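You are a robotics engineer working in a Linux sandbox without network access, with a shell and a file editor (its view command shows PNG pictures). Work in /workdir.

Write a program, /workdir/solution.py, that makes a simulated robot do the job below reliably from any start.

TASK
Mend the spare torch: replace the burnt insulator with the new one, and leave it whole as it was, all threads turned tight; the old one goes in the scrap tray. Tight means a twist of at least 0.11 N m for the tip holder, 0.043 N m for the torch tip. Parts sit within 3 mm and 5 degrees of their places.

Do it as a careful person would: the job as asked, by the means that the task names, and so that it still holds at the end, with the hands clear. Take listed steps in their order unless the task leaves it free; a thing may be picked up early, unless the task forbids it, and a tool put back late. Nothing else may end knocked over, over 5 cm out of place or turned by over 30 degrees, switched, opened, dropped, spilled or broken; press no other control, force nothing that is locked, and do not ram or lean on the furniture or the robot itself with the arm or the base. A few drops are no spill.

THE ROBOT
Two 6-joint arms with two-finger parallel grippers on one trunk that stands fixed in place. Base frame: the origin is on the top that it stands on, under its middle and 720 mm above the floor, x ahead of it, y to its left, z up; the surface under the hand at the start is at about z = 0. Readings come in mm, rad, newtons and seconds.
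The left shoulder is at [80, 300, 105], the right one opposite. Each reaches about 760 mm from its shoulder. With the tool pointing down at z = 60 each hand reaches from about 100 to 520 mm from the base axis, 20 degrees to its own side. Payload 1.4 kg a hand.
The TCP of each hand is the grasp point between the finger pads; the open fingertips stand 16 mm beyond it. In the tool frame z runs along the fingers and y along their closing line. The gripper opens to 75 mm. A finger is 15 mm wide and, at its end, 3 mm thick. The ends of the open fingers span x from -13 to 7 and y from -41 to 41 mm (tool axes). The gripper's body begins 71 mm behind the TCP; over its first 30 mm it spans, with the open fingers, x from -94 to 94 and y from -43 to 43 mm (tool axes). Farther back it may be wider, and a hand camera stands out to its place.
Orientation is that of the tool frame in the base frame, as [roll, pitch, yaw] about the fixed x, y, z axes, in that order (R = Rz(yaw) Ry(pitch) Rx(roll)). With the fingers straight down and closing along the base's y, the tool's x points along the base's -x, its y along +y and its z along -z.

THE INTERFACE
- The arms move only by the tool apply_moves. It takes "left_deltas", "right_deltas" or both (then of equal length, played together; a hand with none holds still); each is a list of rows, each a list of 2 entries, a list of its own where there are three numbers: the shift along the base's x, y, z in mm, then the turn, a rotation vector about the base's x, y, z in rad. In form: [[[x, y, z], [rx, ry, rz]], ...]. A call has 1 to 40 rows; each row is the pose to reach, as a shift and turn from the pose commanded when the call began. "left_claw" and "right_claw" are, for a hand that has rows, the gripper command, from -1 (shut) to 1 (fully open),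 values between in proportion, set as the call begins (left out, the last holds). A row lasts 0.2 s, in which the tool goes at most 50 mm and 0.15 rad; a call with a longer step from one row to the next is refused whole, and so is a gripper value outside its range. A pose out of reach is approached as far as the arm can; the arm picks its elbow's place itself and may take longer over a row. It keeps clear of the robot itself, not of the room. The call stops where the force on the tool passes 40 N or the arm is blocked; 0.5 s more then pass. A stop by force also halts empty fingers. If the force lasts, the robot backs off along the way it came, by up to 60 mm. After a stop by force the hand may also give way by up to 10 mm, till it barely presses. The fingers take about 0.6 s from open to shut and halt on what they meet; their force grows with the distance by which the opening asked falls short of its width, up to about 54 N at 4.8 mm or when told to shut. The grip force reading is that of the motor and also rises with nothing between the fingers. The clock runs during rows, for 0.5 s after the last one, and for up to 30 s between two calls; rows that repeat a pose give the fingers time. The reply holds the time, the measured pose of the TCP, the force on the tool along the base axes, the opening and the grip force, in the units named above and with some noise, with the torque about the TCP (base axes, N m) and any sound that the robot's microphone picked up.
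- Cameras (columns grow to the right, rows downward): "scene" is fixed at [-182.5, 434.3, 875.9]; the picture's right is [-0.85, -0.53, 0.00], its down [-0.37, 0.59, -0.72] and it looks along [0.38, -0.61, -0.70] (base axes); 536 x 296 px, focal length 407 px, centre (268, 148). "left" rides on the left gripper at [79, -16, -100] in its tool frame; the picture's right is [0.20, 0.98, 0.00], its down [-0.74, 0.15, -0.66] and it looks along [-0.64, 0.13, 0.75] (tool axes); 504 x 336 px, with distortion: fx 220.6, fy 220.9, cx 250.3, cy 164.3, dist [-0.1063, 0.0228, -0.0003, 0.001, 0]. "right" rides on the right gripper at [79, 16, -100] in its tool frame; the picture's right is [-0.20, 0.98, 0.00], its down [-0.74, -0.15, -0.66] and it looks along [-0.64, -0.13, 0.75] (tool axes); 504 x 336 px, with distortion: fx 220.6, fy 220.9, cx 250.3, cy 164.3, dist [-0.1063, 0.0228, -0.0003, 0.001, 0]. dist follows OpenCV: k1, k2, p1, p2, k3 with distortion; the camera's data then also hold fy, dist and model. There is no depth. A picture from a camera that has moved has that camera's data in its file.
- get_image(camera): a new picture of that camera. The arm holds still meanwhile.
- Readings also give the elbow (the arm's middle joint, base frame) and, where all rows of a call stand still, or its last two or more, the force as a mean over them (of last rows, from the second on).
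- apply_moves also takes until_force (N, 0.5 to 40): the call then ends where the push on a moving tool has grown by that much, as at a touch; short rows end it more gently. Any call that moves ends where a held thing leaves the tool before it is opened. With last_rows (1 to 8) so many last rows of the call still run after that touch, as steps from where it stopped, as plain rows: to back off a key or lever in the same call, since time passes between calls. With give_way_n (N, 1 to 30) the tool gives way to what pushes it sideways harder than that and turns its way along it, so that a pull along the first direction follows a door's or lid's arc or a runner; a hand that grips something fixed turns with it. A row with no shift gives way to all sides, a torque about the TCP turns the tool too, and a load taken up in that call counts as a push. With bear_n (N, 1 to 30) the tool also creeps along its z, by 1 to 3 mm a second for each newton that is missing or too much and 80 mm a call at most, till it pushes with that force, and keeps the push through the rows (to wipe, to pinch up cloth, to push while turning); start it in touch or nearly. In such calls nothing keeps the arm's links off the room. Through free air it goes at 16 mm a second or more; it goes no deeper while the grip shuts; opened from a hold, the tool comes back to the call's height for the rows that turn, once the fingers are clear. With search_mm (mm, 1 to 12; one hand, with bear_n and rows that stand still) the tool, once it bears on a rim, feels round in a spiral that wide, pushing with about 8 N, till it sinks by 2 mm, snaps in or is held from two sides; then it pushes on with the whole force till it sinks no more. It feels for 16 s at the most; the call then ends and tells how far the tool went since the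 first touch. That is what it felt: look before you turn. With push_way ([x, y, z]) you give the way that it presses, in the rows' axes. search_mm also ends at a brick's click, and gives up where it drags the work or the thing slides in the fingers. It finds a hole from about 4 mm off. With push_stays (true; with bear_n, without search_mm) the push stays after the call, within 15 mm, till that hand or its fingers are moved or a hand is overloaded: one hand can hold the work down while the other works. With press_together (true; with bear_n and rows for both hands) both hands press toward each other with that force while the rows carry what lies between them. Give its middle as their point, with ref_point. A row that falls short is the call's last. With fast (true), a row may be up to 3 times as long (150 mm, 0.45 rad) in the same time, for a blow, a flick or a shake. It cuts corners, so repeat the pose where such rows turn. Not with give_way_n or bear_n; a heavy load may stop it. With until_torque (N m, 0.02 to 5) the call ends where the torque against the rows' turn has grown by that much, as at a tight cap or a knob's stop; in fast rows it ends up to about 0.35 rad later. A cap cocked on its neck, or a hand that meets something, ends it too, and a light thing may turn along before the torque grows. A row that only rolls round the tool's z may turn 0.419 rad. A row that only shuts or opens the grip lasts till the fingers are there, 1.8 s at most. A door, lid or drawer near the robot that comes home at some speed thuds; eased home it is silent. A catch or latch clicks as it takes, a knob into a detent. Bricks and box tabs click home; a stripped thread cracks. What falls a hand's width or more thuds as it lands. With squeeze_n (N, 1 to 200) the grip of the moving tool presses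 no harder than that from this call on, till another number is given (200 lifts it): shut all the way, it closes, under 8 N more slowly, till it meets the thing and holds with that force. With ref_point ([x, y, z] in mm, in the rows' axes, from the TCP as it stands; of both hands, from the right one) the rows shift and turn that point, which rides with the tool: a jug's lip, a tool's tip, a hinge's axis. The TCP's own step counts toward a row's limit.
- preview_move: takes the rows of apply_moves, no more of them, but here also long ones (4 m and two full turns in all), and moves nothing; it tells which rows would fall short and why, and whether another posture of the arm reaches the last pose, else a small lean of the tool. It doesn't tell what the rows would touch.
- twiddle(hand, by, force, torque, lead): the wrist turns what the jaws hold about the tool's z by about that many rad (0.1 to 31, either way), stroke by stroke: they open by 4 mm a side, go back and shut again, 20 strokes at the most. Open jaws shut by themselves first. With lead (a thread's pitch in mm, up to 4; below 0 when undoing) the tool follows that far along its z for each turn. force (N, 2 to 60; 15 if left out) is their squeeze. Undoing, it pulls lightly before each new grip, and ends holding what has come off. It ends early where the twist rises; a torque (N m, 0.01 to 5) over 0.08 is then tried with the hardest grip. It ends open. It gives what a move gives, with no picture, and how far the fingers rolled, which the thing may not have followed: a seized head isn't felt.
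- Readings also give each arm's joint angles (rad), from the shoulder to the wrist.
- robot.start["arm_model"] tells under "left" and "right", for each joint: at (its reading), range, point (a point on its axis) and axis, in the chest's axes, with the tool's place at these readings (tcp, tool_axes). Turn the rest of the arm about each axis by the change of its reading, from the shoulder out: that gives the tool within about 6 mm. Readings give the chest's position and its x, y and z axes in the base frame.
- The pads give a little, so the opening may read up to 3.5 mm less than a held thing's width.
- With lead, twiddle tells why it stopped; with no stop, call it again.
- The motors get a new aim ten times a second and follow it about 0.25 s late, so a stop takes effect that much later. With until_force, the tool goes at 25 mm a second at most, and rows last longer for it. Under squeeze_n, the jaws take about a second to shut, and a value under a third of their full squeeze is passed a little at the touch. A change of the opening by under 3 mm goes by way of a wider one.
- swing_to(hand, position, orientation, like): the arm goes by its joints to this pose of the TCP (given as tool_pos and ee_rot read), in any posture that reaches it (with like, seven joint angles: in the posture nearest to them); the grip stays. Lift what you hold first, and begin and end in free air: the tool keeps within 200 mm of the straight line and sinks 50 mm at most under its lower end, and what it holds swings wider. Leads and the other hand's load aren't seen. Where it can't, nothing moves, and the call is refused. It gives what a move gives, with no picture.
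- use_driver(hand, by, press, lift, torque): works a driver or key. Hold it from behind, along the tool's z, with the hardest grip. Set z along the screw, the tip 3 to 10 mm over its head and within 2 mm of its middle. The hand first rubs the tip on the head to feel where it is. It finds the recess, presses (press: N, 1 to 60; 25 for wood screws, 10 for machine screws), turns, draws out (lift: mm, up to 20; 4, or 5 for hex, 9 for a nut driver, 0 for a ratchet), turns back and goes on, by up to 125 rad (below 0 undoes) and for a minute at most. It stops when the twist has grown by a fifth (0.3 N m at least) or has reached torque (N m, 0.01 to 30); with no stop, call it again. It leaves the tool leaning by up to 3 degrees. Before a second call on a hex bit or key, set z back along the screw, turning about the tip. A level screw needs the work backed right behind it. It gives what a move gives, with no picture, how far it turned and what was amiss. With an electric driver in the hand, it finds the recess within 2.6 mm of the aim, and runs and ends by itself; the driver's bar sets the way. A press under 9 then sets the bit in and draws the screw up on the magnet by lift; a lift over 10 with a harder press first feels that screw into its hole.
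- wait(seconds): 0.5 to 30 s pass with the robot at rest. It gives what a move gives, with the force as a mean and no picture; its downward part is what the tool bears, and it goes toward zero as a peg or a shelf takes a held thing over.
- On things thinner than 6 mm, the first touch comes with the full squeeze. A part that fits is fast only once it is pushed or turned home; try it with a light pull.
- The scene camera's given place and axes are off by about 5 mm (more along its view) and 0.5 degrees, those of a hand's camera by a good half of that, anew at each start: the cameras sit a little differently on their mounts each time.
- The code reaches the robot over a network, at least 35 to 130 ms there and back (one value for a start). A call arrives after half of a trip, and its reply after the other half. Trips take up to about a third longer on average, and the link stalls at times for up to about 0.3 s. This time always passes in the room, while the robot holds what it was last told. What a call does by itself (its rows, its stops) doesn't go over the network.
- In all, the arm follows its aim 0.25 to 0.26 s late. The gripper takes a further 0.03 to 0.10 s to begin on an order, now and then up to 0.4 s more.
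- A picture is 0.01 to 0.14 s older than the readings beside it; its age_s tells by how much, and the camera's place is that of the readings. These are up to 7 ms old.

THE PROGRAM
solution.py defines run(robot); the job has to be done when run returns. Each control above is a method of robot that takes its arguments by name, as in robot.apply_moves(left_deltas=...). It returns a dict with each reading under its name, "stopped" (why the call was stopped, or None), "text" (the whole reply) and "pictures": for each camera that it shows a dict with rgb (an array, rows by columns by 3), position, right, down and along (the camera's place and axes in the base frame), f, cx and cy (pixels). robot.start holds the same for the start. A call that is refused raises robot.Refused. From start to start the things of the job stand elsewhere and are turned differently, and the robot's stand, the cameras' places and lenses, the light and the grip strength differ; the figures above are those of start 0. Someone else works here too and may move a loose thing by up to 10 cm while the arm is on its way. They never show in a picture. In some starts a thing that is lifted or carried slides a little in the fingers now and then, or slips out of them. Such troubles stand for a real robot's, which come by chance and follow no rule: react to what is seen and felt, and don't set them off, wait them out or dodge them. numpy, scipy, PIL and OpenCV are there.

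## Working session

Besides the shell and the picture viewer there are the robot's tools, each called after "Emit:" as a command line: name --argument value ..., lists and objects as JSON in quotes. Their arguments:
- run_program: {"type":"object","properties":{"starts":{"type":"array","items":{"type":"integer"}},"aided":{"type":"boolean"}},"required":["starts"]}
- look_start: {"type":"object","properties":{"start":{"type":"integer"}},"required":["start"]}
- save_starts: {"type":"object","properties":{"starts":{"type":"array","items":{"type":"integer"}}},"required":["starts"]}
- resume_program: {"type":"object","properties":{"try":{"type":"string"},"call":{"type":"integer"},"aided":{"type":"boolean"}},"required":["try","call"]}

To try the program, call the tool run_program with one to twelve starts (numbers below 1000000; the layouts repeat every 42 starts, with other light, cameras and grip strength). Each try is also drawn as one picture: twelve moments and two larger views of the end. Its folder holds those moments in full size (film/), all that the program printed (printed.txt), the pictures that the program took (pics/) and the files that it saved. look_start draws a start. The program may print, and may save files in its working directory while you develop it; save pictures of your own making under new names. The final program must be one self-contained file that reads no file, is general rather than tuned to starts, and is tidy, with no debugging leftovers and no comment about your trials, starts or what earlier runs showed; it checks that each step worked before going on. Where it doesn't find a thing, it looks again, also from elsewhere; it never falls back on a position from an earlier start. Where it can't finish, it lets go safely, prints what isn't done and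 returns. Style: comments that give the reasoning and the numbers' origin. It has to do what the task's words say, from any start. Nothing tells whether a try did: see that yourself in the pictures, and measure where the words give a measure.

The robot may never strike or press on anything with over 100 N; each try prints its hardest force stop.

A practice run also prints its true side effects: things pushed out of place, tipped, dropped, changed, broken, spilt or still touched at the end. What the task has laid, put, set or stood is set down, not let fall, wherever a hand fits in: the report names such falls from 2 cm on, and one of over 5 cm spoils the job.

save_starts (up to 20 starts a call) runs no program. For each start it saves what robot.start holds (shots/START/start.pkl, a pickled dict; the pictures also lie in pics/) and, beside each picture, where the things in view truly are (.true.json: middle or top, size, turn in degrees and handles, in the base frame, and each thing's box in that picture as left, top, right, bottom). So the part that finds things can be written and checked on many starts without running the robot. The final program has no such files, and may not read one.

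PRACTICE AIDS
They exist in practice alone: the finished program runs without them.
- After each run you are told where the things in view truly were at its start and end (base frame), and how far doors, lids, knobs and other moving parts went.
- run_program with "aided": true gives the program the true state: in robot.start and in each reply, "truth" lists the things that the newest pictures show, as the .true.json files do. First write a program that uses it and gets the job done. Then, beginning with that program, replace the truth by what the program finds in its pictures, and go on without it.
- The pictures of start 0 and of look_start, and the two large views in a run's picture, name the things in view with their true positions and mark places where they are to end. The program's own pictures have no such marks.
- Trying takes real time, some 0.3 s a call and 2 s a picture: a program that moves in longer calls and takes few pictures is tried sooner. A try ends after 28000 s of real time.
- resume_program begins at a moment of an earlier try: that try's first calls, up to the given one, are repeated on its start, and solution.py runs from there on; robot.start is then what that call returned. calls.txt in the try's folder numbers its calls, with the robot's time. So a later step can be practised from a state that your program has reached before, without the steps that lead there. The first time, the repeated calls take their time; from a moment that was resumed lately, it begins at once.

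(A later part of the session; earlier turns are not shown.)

```bash
cd /workdir && sed -n 1,420p src/f_job.py
```

```text
# -------------------------------------------------------------------------------------- the job

Plan = namedtuple('Plan', 'score hand hold yaw')

ATTEMPTS = 7                # at each step
YAW_STEP = 0.13
LEANS = np.arange(0, 0.61, 0.1)
SAG = 2.0                   # so much too low a part reads while the hand bears on it
SPARE_OPENING = 16.0        # the fingers pass a part 8 mm off on either side


def level(place, height=0.0):
    """A pose set upright at a height."""
    return pose([*place[:2, 3], height]) @ spin(np.arctan2(place[1, 0], place[0, 0]))


def lying(place):
    return place[2, 2] < 0.5


def laid(part, point, heading):
    """Pose of a part that lies with its middle over a point and its top toward a heading."""
    return (pose(point + part.radius * UP) @ spin(heading) @ pose(rotation=turn([0, np.pi / 2, 0]))
            @ pose(-part.height / 2 * UP))


def dip(lean):
    """How far the fingertip's lower corner is below the pinch."""
    return 6 * (np.cos(lean) + abs(np.sin(lean)))


def hold_at(point, lean):
    """A part's pose in the tool frame, when the fingers pinch a point of it and lean from its axis."""
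    axes = pointing_down(0, lean)
    return inv(pose(point - axes @ PINCH_POINT, axes))


def lean_of(hold):
    return np.arctan2(-hold[0, 2], -hold[2, 2])


def holding(part, lean):
    """The hold on a standing part."""
    return hold_at((part.pinch + dip(lean) - dip(0)) * UP, lean)


def holding_across(part, lean, way):
    """The hold on a lying part whose top points away from the camera (way 1) or to it (way -1)."""
    over = max(dip(lean) + 3.5 - part.radius, 0)
    return hold_at(np.array([-way * over, 0, part.pinch_lying]), lean + way * np.pi / 2)


def upending(part):
    """The hand leans as far as the bench lets it, to have most of a quarter turn left the other way."""
    return holding_across(part, -0.5, 1)


def upright_holds(part, leans=LEANS):
    """Holds on a standing part, each with its cost."""
    return [(12 * abs(lean), holding(part, lean)) for lean in leans]


def lying_holds(part):
    """The same for a lying one.  With all but the first it can only be laid somewhere else.

    Near the torch the hand may have to come askew, or rolled about the part: the pads square it up.
    """
    holds, middle = [(0, upending(part))], pose(part.pinch_lying * UP)
    for skew, roll, lean, way in product((0, 0.4, -0.4), (0, 0.3, -0.3),
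                                         (0, 0.2, -0.2, 0.4, -0.4, 0.6), (1, -1)):
        aslant = middle @ pose(rotation=turn([skew, 0, 0])) @ spin(roll) @ inv(middle)
        holds.append((8 + 12 * (abs(lean) + abs(skew) + 2 * abs(roll)),
                      holding_across(part, lean, way) @ inv(aslant)))
    return holds


def righted(part, hold):
    """The pose in the tool that an upended part has once it is let go.

    The camera would meet the bench before a short part is quite upright.  Set on its rim, such a
    part tips the rest of the way by itself: 0.3 rad or so, where 0.47 would topple the holder.
    """
    rim = pose([part.radius, 0, 0])
    for tilt in np.arange(0, 0.5, 0.02):
        upright = hold @ rim @ pose(rotation=turn([0, -tilt, 0])) @ inv(rim)
        if carry(inv(upright), HEEL)[2] > 14:
            break
    return upright


def tool_for(place, yaw, hold):
    """The tool pose that has a held part at a place, turned about its axis by a yaw."""
    return (place if lying(place) else pose(place[:3, 3])) @ spin(yaw) @ inv(hold)


def middle_of(part, place):
    return carry(place, part.height / 2 * UP)


def best_of(fits):
    return max([NO_FIT, *fits], key=lambda fit: fit.share)


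class Job:
    # Bearing and roll of the hand for each picture of a sweep over the bench.  The rolled ones put
    # the camera far to the side, to see behind things.
    SWEEPS = (((-0.5, 0), (0.05, 0), (0.0, 1.0), (0.6, 0), (1.45, -0.9), (1.15, 0)),
              ((0.85, 0), (0.5, 0.9), (0.3, 0), (1.0, -0.8), (1.45, 0)))

    def __init__(self, robot):
        self.hands = Hand(robot, 'right'), Hand(robot, 'left')
        self.hand = self.hands[0]       # the one at work; the other is stowed
        self.nozzle, self.holder, self.diffuser, self.burnt, self.new = parts = torch_parts()
        self.tip = torch_tip()
        self.bench = Bench(parts, [hand.shoulder for hand in self.hands])
        self.mishaps = []               # poses of the hand at which something went wrong

    # Looking.

    def hidden(self, view):
        """What of the hand and its load is in the camera's way."""
        hand = self.hand
        load = [carry(view.tool @ hand.hold, hand.part.corners)] if hand.part else []
        return view.fingers() + load

    def calibrate_camera(self):
        """The camera sits some mm off its given place: find where, from the fingertips in sight."""
        view, shape = self.hand.look(), gripper_shape(self.hand.opening)
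        offsets = grid(1.5, 9, 9, 9) @ view.camera[:3, :3].T
        rough = view.search(shape, [view.tool], offsets, [])
        fit = view.fit(shape, rough, rough, [5, 5, 5, 0, 0, 0], [], (3, 2, 2, 1.5, 1.5, 1.5))
        note('mount', (inv(fit.pose) @ view.camera)[:3, 3], fit.share, fit.count)  #DEV
        if fit.share > 0.7:
            self.hand.mount = inv(fit.pose) @ view.camera
        return fit.share > 0.7

    def find_plate(self, view, hidden):
        """Fit of the torch's base plate anywhere in a picture."""
        shape = TORCH_BASE + [(lathe((15, 50), (15, 138)), NO_EDGE)]
        best = NO_FIT
        for height in (0, 15, -15):     # 3 degrees of error in the camera's tilt make so much
            for middle in view.patches(view.colours[GREEN], height + 8, 3000, 25000):
                turns = [pose(middle + height * UP) @ spin(yaw)
                         for yaw in np.arange(0, np.pi, np.pi / 24)]
                rough = view.search(shape, turns, grid(3, 33, 33), hidden)
                fit = view.fit(shape, rough, rough, [8, 8, 8, .07, .07, .07], hidden,
                               (8, 6, 5, 4, 3, 2, 2, 1.5, 1.5))
                note('  plate?', middle, fit.pose[:3, 3], fit.share, fit.count)  #DEV
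                # Fitted so freely, the plate must be in sight for the most part and, from nearby,
                # met all round.  The leaflet's pictures of it have fewer than 150 points.
                distance = norm(view.camera[:3, 3] - fit.pose[:3, 3])
                if fit.count > max(150, 45000 / distance) and fit.share > max(
                        best.share + 0.05, 0.92 * (distance < NEARBY)):
                    best = fit
            if best.share > 0.9:
                break
        if best.count and self.bench.torch is not None and (
                best.pose[:3, 0] @ self.bench.torch[:3, 0] < 0):    # it looks alike both ways
            return best._replace(pose=best.pose @ spin(np.pi))
        return best

    def observe(self, carve=True):
        """Take a picture, and learn from it where the hand is and what room there is."""
        hand, bench = self.hand, self.bench
        view = hand.look()
        hidden, fit = self.hidden(view), NO_FIT
        if hand.sightings:
            hidden += bench.bodies()
            fit = view.fit(TORCH_BASE, bench.torch, pose(view.tool[:3, 3]),
                           [2, 2, 2, .012, .012, .012], hidden)
        if not hand.sightings or fit.count > 120 and fit.share < 0.85:
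            fit = best_of([fit, self.find_plate(view, hidden)])
        # A right fit meets 95 % of the outline, or 70 % from afar, where the bolt heads blur.
        view.anchored = fit.count > 120 and fit.share > (0.8 if fit.count > 250 else 0.65)
        if view.anchored:
            if bench.torch is None:
                bench.torch = level(fit.pose)
                for part in self.nozzle, self.holder, self.diffuser, self.burnt:
                    part.place = bench.seat(part.seat)
            before = view.tool  #DEV
            view.tool = bench.torch @ inv(fit.pose) @ view.tool
            hand.sighted(view.tool, norm(view.camera[:3, 3] - bench.torch[:3, 3]))
            note('  seen', gap(before, view.tool) * [1, 1, 1, 57, 57, 57], fit.share, fit.count, 'at', view.tool[:3, 3] - bench.torch[:3, 3])  #DEV
        else:  #DEV
            note('  seen no plate', fit.share, fit.count)  #DEV
        if carve:
            bench.carve(view)
        return view

    def spot_tray(self, view):
        hidden = self.hidden(view) + self.bench.bodies()
        for middle in view.patches(view.colours[YELLOW], 14, 2500, 40000):
            turns = [pose(middle) @ spin(yaw) for yaw in np.arange(0, np.pi, np.pi / 18)]
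            rough = view.search(TRAY, turns, grid(4, 44, 44), hidden)
            fit = view.fit(TRAY, rough, rough, [6, 6, 2, 0, 0, .15], hidden, (6, 4, 3, 2.5, 2.5))
            note('tray?', fit.pose[:3, 3] - self.bench.torch[:3, 3], fit.share, fit.count)  #DEV
            if fit.share > 0.5 and fit.count > 50:
                self.bench.tray = level(fit.pose)
                self.bench.forget(carry(self.bench.tray, TRAY[0][0]))
                return True
        return False

    def spot_trunk(self, view):
        hidden = self.hidden(view) + self.bench.bodies()
        rough = view.search(TRUNK_FOOT, [pose()], grid(2, 30, 30), hidden)
        fit = view.fit(TRUNK_FOOT, rough, rough, [3, 3, 0, 0, 0, 0], hidden)
        note('trunk?', fit.pose[:3, 3], fit.share, fit.count)  #DEV
        if fit.share > 0.85 and fit.count > 60:
            self.bench.trunk = fit.pose

    def in_front(self, view, part, point):
        """All that may hide a part at a point."""
        bench, eye = self.bench, view.camera[:2, 3]
        things = bench.bodies(but=part) + [carry(bench.torch, piece) for piece in (CLAMP, COLLAR)]
        return self.hidden(view) + [
            corners for corners in things if corners[:, 2].max() > point[2] + 2
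            and norm(corners.mean(0)[:2] - eye) < norm(point[:2] - eye)]

    def ground(self, view):
        """Mask of what a part may rest on: the bench, the torch's plate and the tray."""
        bench, ground = self.bench, view.bench
        for place, corners, colour in (bench.torch, PLATE, GREEN), (bench.tray, TRAY[0][0], YELLOW):
            if place is not None:
                ground = ground | view.colours[colour] & ~view.open_sight([carry(place, corners)])
        return ground

    def match(self, view, part, places, reach):
        """Fit of a part that stands or lies within reach of one of these poses."""
        hidden = self.in_front(view, part, places[0][:3, 3])
        rough = view.search(part.shape, places, grid(1.5, reach, reach), hidden)
        fit = view.fit(part.shape, rough, pose(middle_of(part, rough)),
                       [3, 3, 0, 0, 0, 0.1 * lying(rough)], hidden, (3, 2, 1.5, 1.5))
        note('  match', part.name, 'lying' * int(lying(rough)), middle_of(part, fit.pose) - self.bench.torch[:3, 3], fit.share, fit.count)  #DEV
        return fit if fit.count >= 15 else fit._replace(share=0.0)

    def settle(self, part, fit, least):
        """Take a fit for a part's place, if so great a share of its outline was met."""
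        if fit.share >= least:
            part.place = fit.pose
            self.bench.forget(carry(part.place, part.corners))
        return fit.share >= least

    def near_place(self, view, part, reach):
        """Fit of a part near the place that it is believed to have."""
        middle = pose(middle_of(part, part.place))
        turns = np.arange(-0.3, 0.35, 0.15) if lying(part.place) else [0]
        return self.match(view, part, [middle @ spin(angle) @ inv(middle) @ part.place
                                       for angle in turns], reach)

    def strangers(self, view, part):
        """Mask of all in a picture that is neither ground nor a known thing."""
        bench = self.bench
        trunk = carry(bench.trunk, lathe((55, 0), (55, 45), TRUNK[1]))
        known = self.hidden(view) + bench.bodies(but=part) + [trunk]
        known += [carry(bench.torch, piece) for piece in (*BOLTS, COLLAR)]
        ground = self.ground(view) | view.colours[GREEN]
        return cv2.morphologyEx((view.open_sight(known) & ~ground).astype(np.uint8), cv2.MORPH_OPEN,
                                np.ones((3, 3), np.uint8))

    def spot(self, view, part, postures=('standing', 'lying')):
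        """Fits of a part to each patch in a picture that could be it."""
        mask = view.colours[RED] if part is self.new else self.strangers(view, part)
        area, eye, found = 2 * part.radius * part.height, view.camera[:3, 3], []
        for middle in view.patches(mask, 0, 0.25 * area, 8 * area):
            fits = []
            for posture in postures:
                # The patch was measured on the bench: go back up the ray to the part's middle.
                height = part.radius if posture == 'lying' else part.height / 2
                floor = self.bench.floor(middle + (eye - middle) * (height + 6) / eye[2])
                point = middle + (eye - middle) * (floor + height) / eye[2] - height * UP
                places = [laid(part, point, heading) for heading in np.arange(24) * np.pi / 12]
                fits.append(self.match(view, part, places if posture == 'lying' else [pose(point)],
                                       8 + part.height / 5))
            found.append(best_of(fits))
        return [fit for fit in found if fit.share > 0.4 and self.on_ground(view, part, fit.pose)]

    def on_ground(self, view, part, place):
        """Ground shows round a real part, but not round the leaflet's pictures of it."""
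        points, normals, _ = view.outline(part.shape[:1], place)
        return view.sample(self.ground(view), view.project(points) + 4 * normals).mean() > 0.3

    def fit_on_torch(self, view, part, lowest, highest):
        """Fit of a part on the torch, with its foot between two heights."""
        hidden, middle = self.hidden(view), self.bench.seat((lowest + highest) / 2)
        rough = view.search(part.shape, [middle], grid(1, 0, 0, (highest - lowest) / 2), hidden)
        fit = view.fit(part.shape, rough, rough, [.4, .4, 3, 0, 0, 0], hidden, (3, 2, 1.5, 1.5))
        note('  on torch', part.name, fit.pose[:3, 3] - self.bench.torch[:3, 3], fit.share, fit.count)  #DEV
        return fit

    def fit_near_seat(self, view, part):
        return self.fit_on_torch(view, part, part.seat - 2, part.seat + 10)

    def height_on_torch(self, view, part):
        return self.fit_near_seat(view, part).pose[2, 3]

    def lookout(self, bearing, roll=0.0):
        """Hold the hand high and close to its shoulder, its camera looking out over the bench.

        Angles count toward the other arm.  So near the shoulder the hand is clear of everything.
        """
        hand = self.hand
        bearing, roll = hand.inward * bearing, hand.inward * roll
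        place = hand.shoulder + turn(bearing * UP) @ [150, 0, 190]
        hand.follow([hand.joints_near(pose(place, pointing_down(bearing + roll)))])

    def draw_in(self):
        """Bring the hand back to its shoulder, over whatever is in the way."""
        hand = self.hand
        bearing = np.clip(hand.bearing(hand.pose[:3, 3]), -1.2, 1.2)
        if hand.sightings:
            self.travel(pose(hand.shoulder + turn(bearing * UP) @ [150, 0, 160],
                             pointing_down(bearing)))
        self.lookout(hand.inward * bearing)

    def stow(self):
        self.draw_in()
        self.lookout(-0.6)

    def sweep(self, lookouts):
        """Pictures of the bench.  They are placed last, when the arm's errors are best known."""
        hand, views = self.hand, []
        for bearing, roll in lookouts:
            self.lookout(bearing, roll)
            views.append((self.observe(carve=False), hand.joints))
        if not hand.sightings:
            return []
        for view, joints in views:
            if view.anchored:
                self.spot_trunk(view)
            else:
                view.tool = hand.pose_at(joints)
            self.bench.carve(view)
        self.bench.forget(carry(self.bench.torch, PLATE))
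        return [view for view, _ in views[::-1]]

    def use(self, hand):
        """Change hands.  At its first use a hand learns its camera's place."""
        if hand is not self.hand:
            self.stow()
            self.hand = hand
        if not hand.awake:
            for bearing in (-0.6, -1.0, -0.2, 0.4):
                self.lookout(bearing)
                hand.awake = self.calibrate_camera()
                if hand.awake:
                    return
            raise Trouble(f'the {hand.side} camera does not show the fingertips')

    def look_round(self):
        """Sweeps from ever more places, with both hands, for as long as they are asked for."""
        for hand, lookouts in product(sorted(self.hands, key=lambda hand: hand is not self.hand),
                                      self.SWEEPS):
            self.use(hand)
            self.draw_in()
            hand.open_to(FULLY_OPEN)
            yield self.sweep(lookouts)

    def inspect(self, part, point):
        """Look for a part from close above a point, where it shows how it stands or lies."""
        nearest = self.nearest_hand(pose(point))
        for hand, lean, height in product((nearest, *set(self.hands) - {nearest}),
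                                          (0, 0.3, 0.6, -0.3), (70, 110, 150)):
            place, hold = pose(point * [1, 1, 0] + height * UP), holding(part, lean)
            yaws = self.yaws(hand, part, hold, place, Room(self.bench.relief(hand, [part])))
            if yaws:
                break
        else:
            return False
        self.get_ready(hand)
        hand.open_to(part.width + SPARE_OPENING)
        first = max(yaws)[1]
        for _, yaw in max(yaws), max(yaws, key=lambda choice: choice[0] + 8 * abs(choice[1] - first)):
            with suppress(Trouble):
                self.travel(tool_for(place, yaw, hold))
            fit = best_of(fit for fit in self.spot(self.observe(), part) if fit.count > 45
                          and norm((middle_of(part, fit.pose) - point)[:2]) < 50)
            if self.settle(part, fit, 0.55):
                return True
        return False

    def seek_on_torch(self, part, least):
        """See whether a part is on the torch: at its seat, or caught on an edge above it."""
        self.get_ready(self.nearest_hand(self.bench.torch))
        self.hand.open_to(FULLY_OPEN)
        view = self.visit_torch()
        fits = [self.fit_on_torch(view, part, rim - 1, rim + 1) for rim in part.rims]
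        fits = [fit for fit in fits if fit.share > 0.6] + [self.fit_near_seat(view, part)]
        if fits[0].share >= least:
            part.place = self.bench.seat(fits[0].pose[2, 3])

    def find(self, part):
        """Look for a lost part: from where the hand is, then from all round, then on the torch."""
        def likelihood(fit):    # most likely it is where the bench used to be bare
            return fit.share + 0.4 * self.bench.was_bare(middle_of(part, fit.pose))

        note('FIND', part.name)  #DEV
        bench = self.bench
        ruled_out = [(shoulder, 112) for shoulder in bench.shoulders]       # the arms' foot plates
        for views in chain([[self.observe()]], self.look_round()):
            fits = [fit for view in views for fit in self.spot(view, part)]
            for fit in sorted(fits, key=likelihood, reverse=True)[:8]:
                point = middle_of(part, fit.pose)
                if likelihood(fit) > 0.85 and all(norm(point - at) > by for at, by in ruled_out):
                    ruled_out.append((point, 25))
                    if self.inspect(part, point):
                        return
        if not any(bench.on_torch(outer.place) for outer in bench.parts[:bench.parts.index(part)]):
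            self.seek_on_torch(part, 0.5)
        if part.place is None:
            raise Trouble(f'the {part.name} was not found')

    def find_tray(self):
        if not any(self.spot_tray(view) for views in self.look_round() for view in views):
            raise Trouble('the scrap tray was not found')

    def survey(self):
        """Find the torch, the tray and the new insulator."""
        for self.hand in self.hands[::-1]:
            self.hand.open_to(0)        # shut, it is 25 mm narrower on the side of the leaflet
            self.stow()
```

```bash
cd /workdir && sed -n 420,780p src/f_job.py
```

```text
            self.stow()
            self.hand.open_to(FULLY_OPEN)
        for views in self.look_round():
            for view in views:
                if self.bench.tray is None:
                    self.spot_tray(view)
                if self.new.place is None:
                    self.settle(self.new, best_of(self.spot(view, self.new, ['standing'])), 0.55)
            if self.bench.tray is not None and self.new.place is not None:
                return
        raise Trouble('the torch, the scrap tray or the new insulator was not found')

    def check_hold(self, view):
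        """Make sure that the part is still in the fingers, and see how it sits in them."""
        hand, part = self.hand, self.hand.part
        if not hand.grips(part):
            raise Trouble(f'the {part.name} slipped out of the fingers')
        if hand.first_hold is None:
            return
        # Between the pads it can only slide along them and turn about their closing line.
        hidden, about = view.fingers(back_to=0), view.tool @ pose(PINCH_POINT)
        place = view.tool @ hand.first_hold
        fit = view.fit(part.shape, place, about, [1, 0, .7, 0, .015, 0], hidden)
        tilted = [about @ pose(rotation=turn([0, tilt, 0])) @ inv(about) @ place
                  for tilt in np.arange(-0.24, 0.25, 0.06)]
        slides = grid(1, 7, 0, max(12, 0.45 * part.height)) @ place[:3, :3].T
        rough = view.search(part.shape, tilted, slides, hidden)
        slid = view.fit(part.shape, rough, about, [2, 0, 2, 0, .05, 0], hidden, (3, 2, 1.5, 1.5))
        note('  held', part.name, gap(hand.first_hold, inv(view.tool) @ fit.pose)[[0, 2, 4]] * [1, 1, 57], fit.share, fit.count, '| slid', gap(hand.first_hold, inv(view.tool) @ slid.pose)[[0, 2, 4]] * [1, 1, 57], slid.share, slid.count, 'opening', hand.opening)  #DEV
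        if slid.share > max(fit.share + 0.15, 0.6):
            note('  SLID')  #DEV
            hand.hold = hand.first_hold = inv(view.tool) @ slid.pose
        elif fit.share > 0.5:
            hand.hold = inv(view.tool) @ fit.pose

    # Planning.

    def nearest_hand(self, place):
        """The right hand, unless the left one is clearly nearer."""
        right, left = (norm(place[:3, 3] - hand.shoulder) for hand in self.hands)
        return self.hands[int(left < right - 60)]

    def room(self, hand, part, place):
        """The room for handling a part at a place.  What it sits on there is not in the way."""
        bench, without = self.bench, [part]
        if bench.on_torch(place):
            without += ['stem'] + [other for other in bench.parts if bench.on_torch(other.place)]
        return Room(bench.relief(hand, without))

    def rise(self, part, place):
        """How far a part must go straight up from a place to come clear."""
        if not self.bench.on_torch(place):
            return 30.0
        top = self.holder.seat + self.holder.height if part is self.nozzle else STEM_TOP
        return max(top + 4 - place[2, 3], 0)

    def yaws(self, hand, part, hold, place, room):
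        """Yaws at which a hand can have a part at a place and rise from it, with their merit."""
        points, rise, found = gripper_points(part.width + SPARE_OPENING), self.rise(part, place), []
        bearing = hand.bearing(place[:3, 3])
        # A lying part leaves no choice: the fingers come from above.
        for yaw in ([np.pi * (lean_of(hold) < 0)] if lying(place)
                    else bearing + YAW_STEP * np.arange(-17, 18)):
            low = tool_for(place, yaw, hold)
            clearance = min(room.clearance(carry(raised(low, height), points))
                            for height in (0, rise / 2, rise))
            if clearance and all(hand.joints_for(raised(low, height), 0.05) is not None
                                 for height in (0, rise)):
                failures = sum(norm(step[:2]) < 30 and norm(step[3:]) < 0.4
                               for step in (gap(low, mishap) for mishap in self.mishaps))
                found.append((clearance - 3 * abs(wrapped(yaw_of(low) - bearing)) - 8 * failures, yaw))
        return found

    def plan(self, part, hands, holds, goals=()):
        """The best way to take a part so that it can also be put at the goals; None if there is none.

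        Merit is mm of clearance, less something for a twisted or leaning wrist, for a change of
        hands and for a pose that has gone wrong before.
        """
        best = None
        for hand in hands:
            ends = [(place, self.room(hand, part, place)) for place in (part.place, *goals)]
            for cost, hold in holds:
                cost += 12 * (hand is not self.hands[0])
                if best and best.score >= max(Room.MARGINS) - cost:
                    continue
                choices = [self.yaws(hand, part, hold, *end) for end in ends]
                if all(choices):
                    score = min(max(choice)[0] for choice in choices) - cost
                    if not best or score > best.score:
                        best = Plan(score, hand, hold, max(choices[0])[1])
        note('plan', part.name, best and (best.hand.side, round(best.score, 1), 'lean', round(lean_of(best.hold), 2), 'swing', round(wrapped(yaw_of(tool_for(part.place, best.yaw, best.hold)) - best.hand.bearing(part.place[:3, 3])), 2)).__repr__())  #DEV
        return best

    def stroke(self, part):
        """The least and the greatest yaw for turning a part on the torch.

        They are whole sixths of a turn apart, so that each new grip meets the hexagon's flats.
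        """
        place = self.bench.seat(part.seat)
        free = [yaw for _, yaw in self.yaws(self.hand, part, holding(part, 0), place,
                                            self.room(self.hand, part, place))]
        run = max(np.split(free, np.flatnonzero(np.diff(free) > 1.5 * YAW_STEP) + 1), key=len)
        sixths = min((len(run) - 1) * YAW_STEP // (np.pi / 3), 4)
        if sixths < 1:
            raise Trouble(f'there is no room to turn the {part.name}')
        note('stroke', sixths * 60, run.mean() - self.hand.bearing(place[:3, 3]))  #DEV
        return run.mean() - sixths * np.pi / 6, run.mean() + sixths * np.pi / 6

    def bare_spots(self, part, hands):
        """Points on the bench in easy reach of these hands and well away from all else, best first."""
        bench = self.bench
        relief = bench.relief(self.hand, without=[part])
        to_any, to_tall = (Bench.CELL * cv2.distanceTransform((relief <= height).astype(np.uint8),
                                                              cv2.DIST_L2, 5) for height in (0, 35))
        to_parts = np.min([bench.distance(corners.mean(0)) for corners in bench.bodies(but=part)], 0)
        spacing = 120 if part is self.nozzle else 75    # the hand's body passes over the others
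        score = (np.minimum(to_any, 50) + np.minimum(to_tall, 105) + np.minimum(to_parts, spacing)
                 - 0.15 * bench.distance(bench.torch[:3, 3]))
        score[(to_any < 30) | (bench.cells[..., 0] < 60)] = -np.inf     # behind, the trunk is between
        for hand in hands:      # nearer, the camera meets the arm; farther, the hand cannot rise
            radius = bench.distance(hand.shoulder)
            score -= 2 * np.maximum(radius - 330, 0) + np.maximum(240 - radius, 0)
            score[(radius < 205) | (radius > 420)] = -np.inf
        while score.max() > -np.inf:
            point = np.r_[bench.cells[np.unravel_index(score.argmax(), score.shape)], 0]
            score[bench.distance(point) < 30] = -np.inf
            yield point

    def park(self, takers=()):
        """Put the held part on the bench, so that these hands can take it again.

        Held across, it is stood upright if the hand can lean that far, else laid down ready for it.
        """
        hand, part = self.hand, self.hand.part
        lay = not -0.5 < lean_of(hand.hold) < 1.12
        if not lay and lean_of(hand.hold) > 0.9:
            hand.hold, hand.first_hold = righted(part, hand.hold), None
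        needs = [(hand, hand.hold)] + ([(hand, upending(part))] if lay else
                                       [(taker, holding(part, 0)) for taker in takers])
        rooms = {user: Room(self.bench.relief(user, [part])) for user, _ in needs}
        best = -np.inf, None
        for point in islice(self.bare_spots(part, rooms), 25):
            for place in ([laid(part, point, heading) for heading in np.arange(12) * np.pi / 6]
                          if lay else [pose(point)]):
                merit = min(max(self.yaws(user, part, hold, place, rooms[user]), default=[-np.inf])[0]
                            for user, hold in needs)
                if merit > best[0] + 2:
                    best = merit, place
            if best[0] > 9:
                break
        if best[1] is None:
            raise Trouble(f'there is no room to put the {part.name} down')
        note('park', part.name, best[1][:2, 3], best[0], lay)  #DEV
        self.set_down(best[1])

    # Handling.

    def crossing(self, ends, radius, berth):
        """Joint angles from one pose to another, drawn in to a radius from the shoulder between.

        The way keeps a berth ahead of the robot's trunk.
        """
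        hand, halves = self.hand, []
        for end in ends:
            ahead = pose([max(berth - end[0, 3], 0), 0, 0]) @ end
            outward = (ahead[:3, 3] - hand.shoulder) * [1, 1, 0]
            halves.append([end, ahead, pose(-outward * max(1 - radius / norm(outward), 0)) @ ahead])
        corners = [hand.joints_near(corner) for corner in halves[0] + halves[1][::-1]]
        path = corners[:1]
        for first, last in zip(corners, corners[1:]):
            count = int(np.ceil(np.abs(last - first).max() / 0.06))
            path += [first + (last - first) * (i + 1) / count for i in range(count)]
        return path

    def route(self, target):
        """Joint angles up, across and down to a pose, as low and as directly as there is room for."""
        hand = self.hand
        here, points = hand.pose, gripper_points(hand.opening)
        if hand.part:
            points = np.vstack([points, carry(hand.hold, hand.part.corners[::4])])
        # Keep over the tallest loose part everywhere, since someone may have moved it.
        room = Room(np.maximum(self.bench.relief(hand), self.nozzle.height))
        best = -np.inf, None, None
        heights = np.r_[0, np.arange(min(here[2, 3], target[2, 3]) + 10, 235, 15)]
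        for berth, radius, height in product((0, 170), (np.inf, 400, 340, 280, 220, 160), heights):
            ends = [raised(end, max(height - end[2, 3], 0)) for end in (here, target)]
            try:
                across = self.crossing(ends, radius, berth)
            except Trouble:
                continue
            # After a mishap the hand may start nearer to something than it ever would go.
            clear = [room.clearance(carry(hand.pose_at(joints), points)) for joints in across]
            rest = np.trim_zeros(clear, 'f')
            score = min(rest) - 3 * (len(clear) - len(rest)) if rest and min(rest) else -np.inf
            if score > best[0]:
                best = score, ends, across
            if score >= 9:
                break
        score, ends, across = best
        if score < -15:
            return None
        note('travel', target[:3, 3] - self.bench.torch[:3, 3], 'clear', score, 'at', ends[0][2, 3], ends[1][2, 3], len(across))  #DEV
        up = hand.line(here, ends[0], 20) + across[:1] * 2
        return up + across + across[-1:] * 2 + hand.line(ends[1], target, 20)

    def travel(self, *targets):
        """Go to the first of these poses that there is a way to."""
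        path = next(filter(None, map(self.route, targets)), None)
        if not path:
            raise Trouble(f'the {self.hand.side} hand has no free way to {targets[0][:3, 3].round()}')
        self.hand.follow(path)

    def hover(self, part, low):
        """The pose over a grip at which the fingertips are above all that stands there."""
        floor = STEM_TOP if self.bench.on_torch(part.place) else 30
        return raised(low, max(carry(part.place, part.corners)[:, 2].max(), floor) + 28 - low[2, 3])

    def line_up(self, part, yaw, hold):
        """Bring the open fingers round a part, looking again until they are right."""
        hand = self.hand
        on_bench = not self.bench.on_torch(part.place)
        for attempt, slack in enumerate((1, 1, 1, 1.5, 2)):
            if on_bench and hand.touches():     # resting fingertips do not slide
                hand.go(raised(tool_for(part.place, yaw, hold), 6), tries=1)
            hand.go(tool_for(part.place, yaw, hold))
            view = self.observe()
            if on_bench:
                fit = self.near_place(view, part, 6)
                if not self.settle(part, fit, 0.5) and fit.count > 60 and fit.share < 0.2:
                    part.place = None       # where it was is in plain sight, and it is not there
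                    break
            error = gap(hand.pose, tool_for(part.place, yaw, hold))
            note('  off by', error * [1, 1, 1, 57, 57, 57])  #DEV
            # A fingertip on the plate holds the hand up and aside; it slides off as the fingers shut.
            held_up = np.clip(-error[2], 0, 5) if attempt and on_bench else 0
            if (norm(error[:2]) < 2 * slack + 0.6 * held_up and abs(error[2] + held_up) < 1.5 * slack
                    and norm(error[3:5]) < 0.02 * slack):
                return view
        raise Trouble(f'the fingers could not be set round the {part.name}')

    def reach_round(self, part, yaw, hold):
        """Go over a part, make sure that it is still there, and lower the open fingers round it."""
        hand, planned = self.hand, part.place
        hand.open_to(part.width + SPARE_OPENING)
        self.travel(self.hover(part, tool_for(planned, yaw, hold)))
        view = self.observe()
        if not self.bench.on_torch(planned):
            if not self.settle(part, self.near_place(view, part, 15), 0.45):
                part.place = None
            if part.place is None or norm(gap(planned, part.place)[:2]) > 10:
                raise Trouble(f'the {part.name} is not where it was')
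        low = tool_for(part.place, yaw, hold)
        hand.go(self.hover(part, low), within=3, tries=1)
        # Away from the torch the hand's height can be 7 mm off: there the fingertips feel for it.
        spare = carry(low, gripper_points(0))[:, 2].min() - carry(part.place, part.corners)[:, 2].min()
        if spare < 8 and norm(gap(self.bench.torch, low)[:2]) > 100:
            hand.go(raised(low, 10), tries=1)
            higher = min(self.touch_down(raised(low, -spare)) - SAG, 7)     # they do not sag
            sight = view.camera[:3, 3] - middle_of(part, part.place)
            part.place = pose(sight * higher / sight[2]) @ part.place
            note('  floor', planned[2, 3], '->', part.place[2, 3])  #DEV
        return self.line_up(part, yaw, hold)

    def pinch(self, part, yaw):
        """Shut the fingers on a part.  Returns its pose in the tool frame."""
        hand = self.hand
        hand.shut(part.squeeze)
        hand.relax()
        note('  shut', hand.opening, hand.reply[hand.side + '_grasp_force'])  #DEV
        if not hand.grips(part):
            part.place = None
            raise Trouble(f'the fingers did not get hold of the {part.name}')
        # The pads centre the part between them.
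        hold = inv(hand.pose) @ tool_for(part.place, yaw, np.eye(4))
        return pose(hold[:3, 3] * [1, 0, 1], pointing_down(0, lean_of(hold)).T)

    def lift(self, part, hold):
        """Raise a pinched part clear of where it stood."""
        hand = self.hand
        clear = part.place[2, 3] + self.rise(part, part.place) + 4
        hand.part, hand.hold, hand.first_hold, part.place = part, hold, hold, None
        hand.follow(hand.line(hand.pose, raised(hand.pose, clear - self.foot()[2]), 5))
        self.check_hold(self.observe())

    def foot(self):
        """Where the foot of the held part is."""
        return (self.hand.pose @ self.hand.hold)[:3, 3]

    def get_ready(self, hand):
        """Change to a hand, and have it learn from the torch where it truly is."""
        self.use(hand)
        if not hand.sightings and not any(self.sweep(lookouts) for lookouts in self.SWEEPS):
            raise Trouble(f'the {hand.side} camera does not show the torch')

    def visit_torch(self):
        """Look at the torch from nearby, in two steps, from whichever side there is room on."""
        over = self.bench.seat(STEM_TOP + 40)[:3, 3]
        yaws = self.hand.bearing(over) + np.array([0, 0.4, -0.4, 0.8, -0.8, 1.2, -1.2])
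        for short in 120, 40:
            self.travel(*(pose(over - turn(yaw * UP) @ [short, 0, 0], pointing_down(yaw))
                          for yaw in yaws))
            view = self.observe()
        return view

    def take(self, part, plan):
        note('TAKE', part.name)  #DEV
        self.get_ready(plan.hand)
        if self.hand.nearest_sighting > NEARBY and not self.bench.on_torch(part.place):
            with suppress(Trouble):     # it is worth a detour, but the hand can do without
                self.visit_torch()
        self.reach_round(part, plan.yaw, plan.hold)
        self.lift(part, self.pinch(part, plan.yaw))

    def shift(self, part, takers):
        """Move a part to a better spot on the bench.  Returns whether there was a way to."""
        fallen = lying(part.place)
        plan = self.plan(part, self.hands, lying_holds(part) if fallen
                         else upright_holds(part, np.arange(-0.5, 0.75, 0.1)))
        if plan:
            self.take(part, plan)
            self.park(() if fallen else takers)
        return plan is not None

    def fetch(self, part, hands, goals=(), leans=LEANS):
        """Take a part, held so that it can be put at the goals.

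        One that lies, or stands where no hold serves both ends, is first moved to a better spot.
        If it cannot be got at, its neighbours are.
        """
        def distance(other):
            return norm(other.place[:2, 3] - part.place[:2, 3])

        neighbours = sorted((other for other in self.bench.loose()
                             if other not in (part, self.burnt) and distance(other) < 140),
                            key=distance)
        for _ in range(6):
            plan = not lying(part.place) and self.plan(part, hands, upright_holds(part, leans), goals)
            if plan:
                return self.take(part, plan)
            if not self.shift(part, [self.nearest_hand(goal) for goal in goals]):
                if not neighbours:
                    break
                self.shift(neighbours.pop(0), [self.nearest_hand(self.bench.torch)])
        raise Trouble(f'neither hand has a way to move the {part.name}')

    def bring(self, place, yaw=None):
        """Carry the held part to just over a place.  Returns the hand's yaw and a picture there."""
        hand, part = self.hand, self.hand.part
        if yaw is None:
            yaws = self.yaws(hand, part, hand.hold, place, self.room(hand, part, place))
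            if not yaws:
                raise Trouble(f'the {hand.side} hand has no way to put the {part.name} down')
            yaw = max(yaws)[1]
        self.travel(tool_for(raised(place, self.rise(part, place) + 8), yaw, hand.hold))
        view = self.observe()
        self.check_hold(view)
        return yaw, view

    def bear_down(self, target):
        """Aim 5 mm below a pose: a touch there is certain, and the arm presses 4 N.
```

```bash
cd /workdir && sed -n 780,1080p src/f_job.py
```

```text
        """Aim 5 mm below a pose: a touch there is certain, and the arm presses 4 N.

        Returns how far over the pose the hand was held up.
        """
        hand = self.hand
        hand.follow(hand.line(hand.pose, raised(target, -5), 2.5), free=False)
        note('  lowered', gap(target, hand.pose)[:3], hand.reply[hand.side + '_contact_force'], hand.reply[hand.side + '_moment'])  #DEV
        if hand.part and not hand.grips(hand.part):
            raise Trouble(f'the {hand.part.name} slipped out of the fingers')
        return gap(target, hand.pose)[2] + SAG

    def touch_down(self, target):
        """The same, but going deeper until something does hold the hand up."""
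        for deeper in 0, 4, 8:
            over = self.bear_down(raised(target, -deeper))
            if over > -1.8:
                break
        return over - deeper

    def lower(self, place, yaw):
        """Lower the held part to a place.  Returns the height that its foot got to."""
        return place[2, 3] + self.bear_down(tool_for(place, yaw, self.hand.hold))

    def let_go(self, part):
        """Open the fingers and raise them over the part."""
        hand = self.hand
        hand.relax()
        hand.part = None
        hand.open_to(part.width + SPARE_OPENING)
        hand.go(self.hover(part, hand.pose), tries=1)

    def set_down(self, place, yaw=None):
        """Put the held part at a place; with a yaw, it has been brought there already."""
        hand, part = self.hand, self.hand.part
        note('SET DOWN', part.name)  #DEV
        if yaw is None:
            yaw, _ = self.bring(place)
        if self.touch_down(tool_for(place, yaw, hand.hold)) > 9:
            self.check_hold(self.observe())         # it may have slid down on the way
            if self.foot()[2] > place[2, 3] + 7:
                self.bench.block(place[:3, 3])
                raise Trouble(f'something is in the way of setting the {part.name} down')
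        part.place = pose(self.foot() + SAG * UP, place[:3, :3])    # here touch knows best
        upended = hand.first_hold is None
        self.let_go(part)
        if upended or not self.settle(part, self.near_place(self.observe(), part, 6), 0.5):
            if not self.inspect(part, middle_of(part, part.place)):
                part.place = None
                raise Trouble(f'the {part.name} is not where it was set down')

    def centre(self, place, yaw):
        """Hold the part at a place, looking again until it is within 1.5 mm of it."""
        hand = self.hand
        for _ in range(4):
            hand.go(tool_for(place, yaw, hand.hold), within=1.2, tries=2)
            self.check_hold(self.observe())
            note('  off by', gap(hand.pose, tool_for(place, yaw, hand.hold)) * [1, 1, 1, 57, 57, 57])  #DEV
            if norm(self.foot()[:2] - place[:2, 3]) < 1.5:
                break

    def rock(self, place, yaw, tilt):
        """Roll the held part twice round its foot, like a settling coin, bearing on it lightly.

        The parts fit to 0.3 mm, finer than the arm can aim.  Tilted, a part dips over the edge that
        it rests on, and that edge draws it to the middle.
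        """
        hand, rows = self.hand, np.arange(1, 25)
        tilts = tilt * np.minimum(np.minimum(rows, 24 - rows) / 3, 1)
        upright = spin(yaw) @ inv(hand.hold)
        hand.follow([hand.joints_near(pose(place[:3, 3], turn(tilt * turn(angle * UP)[:, 0])) @ upright)
                     for tilt, angle in zip(tilts, rows * np.pi / 6)], free=False)

    def pass_rim(self, rim, seat, yaw):
        """Get the held part's foot past an edge of the torch.

        A picture tells least about the part's distance, so that way it is also tried off the axis.
        """
        hand, inside, past = self.hand, max(rim - 5, seat), (rim + max(rim - 8, seat)) / 2
        for aside in 0, 0, 2.5, -2.5, 0:
            axis = pose(turn(yaw * UP) @ [aside, 0, 0]) @ self.bench.seat(0)
            self.centre(raised(axis, rim + 4), yaw)
            if self.lower(raised(axis, inside), yaw) < past:
                return
            self.rock(raised(axis, rim - 6), yaw, hand.part.rims[rim])
            if self.lower(raised(axis, inside), yaw) < past:
                return
        raise Trouble(f'the {hand.part.name} does not go onto the torch')

    def put_on(self, seat, yaw=None):
        """Slip the held part over the torch and lower it to a height.  Returns the height reached."""
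        part, place = self.hand.part, self.bench.seat(seat)
        note('PUT ON', part.name)  #DEV
        yaw, _ = self.bring(place, yaw)
        top = seat + self.rise(part, place)
        if top > max(part.rims) + 5:
            self.centre(self.bench.seat(top), yaw)
        for rim in part.rims:
            self.pass_rim(rim, seat, yaw)
        return self.lower(place, yaw)

    def arc(self, angle, climb=0.0, step=0.11):
        """Joint angles that turn the hand about the torch's axis."""
        axis, here, count = self.bench.seat(0), self.hand.pose, int(abs(angle) / step) + 1
        return [self.hand.joints_near(raised(axis @ spin(angle * i / count) @ inv(axis) @ here,
                                             climb * i / count)) for i in range(1, count + 1)]

    def wind_back(self, part, yaw):
        """Let go of a part on the torch, turn the hand to a yaw and line it up there."""
        hand = self.hand
        hand.relax()
        hand.open_to(part.width + SPARE_OPENING)
        bearing = hand.bearing(self.bench.torch[:3, 3])
        hand.follow(self.arc(yaw - bearing - wrapped(yaw_of(hand.pose) - bearing)))
        return self.line_up(part, yaw, holding(part, 0))

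    def unscrew(self):
        """Turn the tip holder stroke by stroke, until a light pull takes it off its stud."""
        hand, part = self.hand, self.holder
        first, last = self.stroke(part)
        lead = PITCH * (last - first) / (2 * np.pi)
        view = self.reach_round(part, first, holding(part, 0))
        for _ in range(int(2 * (THREAD_START - part.seat) / lead)):
            part.place = self.bench.seat(self.height_on_torch(view, part))
            hold, before = self.pinch(part, first), hand.pose[2, 3]
            # Aiming 2 mm high pulls with 2 N as it turns; the 6 mm after that are the test.
            path = self.arc(last - first, lead + 2)
            end = hand.pose_at(path[-1])
            hand.follow(path + hand.line(end, raised(end, 6), 3), free=False)
            note('  turned', hand.opening, hand.reply[hand.side + '_moment'], hand.reply[hand.side + '_contact_force'], 'rose', hand.pose[2, 3] - before)  #DEV
            if hand.pose[2, 3] - before > lead + 4.5:
                return self.lift(part, hold)
            view = self.wind_back(part, first)
        raise Trouble('the tip holder does not come off')

    def twist(self, part, angle, torque, step):
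        """Turn a pinched part clockwise, bearing on it lightly.  Returns whether it took the torque."""
        hand = self.hand
        path = self.arc(-angle, -PITCH * angle / (2 * np.pi) - 3, step)
        before = hand.pose  #DEV
        stopped = hand.follow(path, free=False, until_torque=torque)
        note('  twisted', gap(before, hand.pose) * [1, 1, 1, 57, 57, 57], hand.opening, hand.reply[hand.side + '_moment'], hand.reply[hand.side + '_contact_force'], stopped)  #DEV
        return stopped is not None

    # The steps.  Each can be begun again after a mishap.

    def lay_aside(self, part):
        hand = self.nearest_hand(self.bench.torch)
        if self.bench.on_torch(part.place):
            self.get_ready(hand)
            if part is self.holder:
                self.unscrew()
            else:
                self.fetch(part, [hand])
            self.park()

    def scrap(self):
        bench = self.bench
        if bench.tray is None:
            self.find_tray()
        self.fetch(self.burnt, self.hands, [raised(bench.tray, TRAY_FLOOR)])
        for _ in range(3):
            planned = bench.tray
            yaw, view = self.bring(raised(planned, TRAY_FLOOR))
            if not self.spot_tray(view):
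                break
            if norm(gap(planned, bench.tray)[:2]) < 12:
                return self.set_down(raised(planned, TRAY_FLOOR), yaw)
        bench.tray = None
        raise Trouble('the scrap tray is not where it was')

    def leave_seated(self, part):
        """Let go of a part on the torch, and see that it is at the height of its seat."""
        part.place = self.bench.seat(part.seat)
        self.let_go(part)
        height = self.height_on_torch(self.observe(), part)
        if height > part.seat + 2.5:
            part.place = self.bench.seat(height)
            raise Trouble(f'the {part.name} stands {height - part.seat:.0f} mm off its seat')

    def fit_ring(self, part):
        self.fetch(part, self.hands, [self.bench.seat(part.seat)])
        if self.put_on(part.seat) > part.seat + 4:
            raise Trouble(f'the {part.name} does not go down to its seat')
        self.leave_seated(part)

    def fit_holder(self):
        part, bench = self.holder, self.bench
        hand = self.nearest_hand(bench.torch)
        if bench.on_torch(part.place) and part.place[2, 3] < THREAD_START + 2:
            self.get_ready(hand)
            first, last = self.stroke(part)
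            self.reach_round(part, last, holding(part, 0))
            self.pinch(part, last)
        else:
            self.fetch(part, [hand], [bench.seat(THREAD_START)], leans=[0])
            first, last = self.stroke(part)
            self.put_on(THREAD_START, last)
            part.place, hand.part = bench.seat(THREAD_START), None
            hand.relax()
        for _ in range(int(2 * (THREAD_START - part.seat) / PITCH * 2 * np.pi / (last - first))):
            stopped = self.twist(part, last - first, 0.25, 0.11)
            part.place = bench.seat(self.height_on_torch(self.wind_back(part, last), part))
            self.pinch(part, last)
            if stopped and part.place[2, 3] < part.seat + 1 and self.twist(part, 0.5, 0.25, 0.03):
                return self.leave_seated(part)
        raise Trouble('the tip holder does not turn tight')

    def try_tip(self):
        part = self.tip
        part.place = self.bench.seat(part.seat)
        first, last = self.stroke(part)
        yaw = (first + last) / 2 + np.pi / 6
        self.reach_round(part, yaw, holding(part, 0))
        for _ in range(12):
            self.pinch(part, yaw)
            if self.twist(part, np.pi / 3, 0.1, 0.03):
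                return self.let_go(part)
            self.wind_back(part, yaw)
        raise Trouble('the torch tip does not turn tight')

    def fit_nozzle(self):
        part, bench = self.nozzle, self.bench
        self.fetch(part, [self.nearest_hand(bench.torch)], [bench.seat(part.seat)])
        hand = self.hand
        self.put_on(part.seat)
        for force in 14, 5, 5:
            hand.press(force)
            note('  pressed', self.foot() - bench.torch[:3, 3], hand.reply[hand.side + '_contact_force'], hand.reply[hand.side + '_moment'])  #DEV
            if 'snap' in hand.reply['text']:
                return self.leave_seated(part)
        raise Trouble('the nozzle does not snap on')

    def steps(self):
        return [('finding the things', self.survey),
                ('taking the nozzle off', lambda: self.lay_aside(self.nozzle)),
                ('taking the tip holder off', lambda: self.lay_aside(self.holder)),
                ('taking the gas diffuser off', lambda: self.lay_aside(self.diffuser)),
                ('scrapping the burnt insulator', self.scrap),
                ('fitting the new insulator', lambda: self.fit_ring(self.new)),
                ('fitting the gas diffuser', lambda: self.fit_ring(self.diffuser)),
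                ('screwing the tip holder tight', self.fit_holder),
                ('making sure that the tip is tight', self.try_tip),
                ('fitting the nozzle', self.fit_nozzle),
                ('clearing the hands', self.draw_in)]

    def empty_hand(self):
        """After a mishap: put down what the hand still holds, or open it, and get it clear."""
        hand, part, bench = self.hand, self.hand.part, self.bench
        hand.relax()
        if part and hand.grips(part):
            return self.park()
        hand.part = None
        hand.open_to(hand.ajar)
        if part and norm(self.foot()[:2] - bench.torch[:2, 3]) < 12:
            return self.seek_on_torch(part, 0.0)       # the fingers will tell if it is not there
        hand.go(raised(hand.pose, max(110 - hand.pose[2, 3], 0)), tries=1)

    def recover(self):
        """Get back to where a step can begin: the hand empty, and the place of each part known."""
        self.mishaps.append(self.hand.pose)
        self.empty_hand()
        if self.bench.torch is not None:
            lost = [part for part in self.bench.parts if part.place is None]
            for part in lost:
                self.find(part)
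            if not lost:        # a fresh look may show more room
                for view, part in product(next(self.look_round()), self.bench.loose()):
                    self.settle(part, self.near_place(view, part, 15), 0.7)

    def give_up(self):
        for action in self.empty_hand, self.empty_hand, self.stow:
            try:
                action()
            except Trouble as trouble:
                print(f'Trouble in letting go: {trouble}.')


def run(robot):
    job = Job(robot)
    steps = job.steps()
    first = resume(job)  #DEV
    for index, (name, step) in enumerate(steps):
        if index < first: continue  #DEV
        checkpoint(job, index, name)  #DEV
        for attempt in range(ATTEMPTS):
            try:
                if attempt:
                    job.recover()
                step()
                break
            except Trouble as trouble:
                print(f'Trouble in {name}: {trouble}.')
        else:
            job.give_up()
            print('Not done:', ', '.join(name for name, _ in steps[index:]))
            return
    print('The torch is mended.')
```

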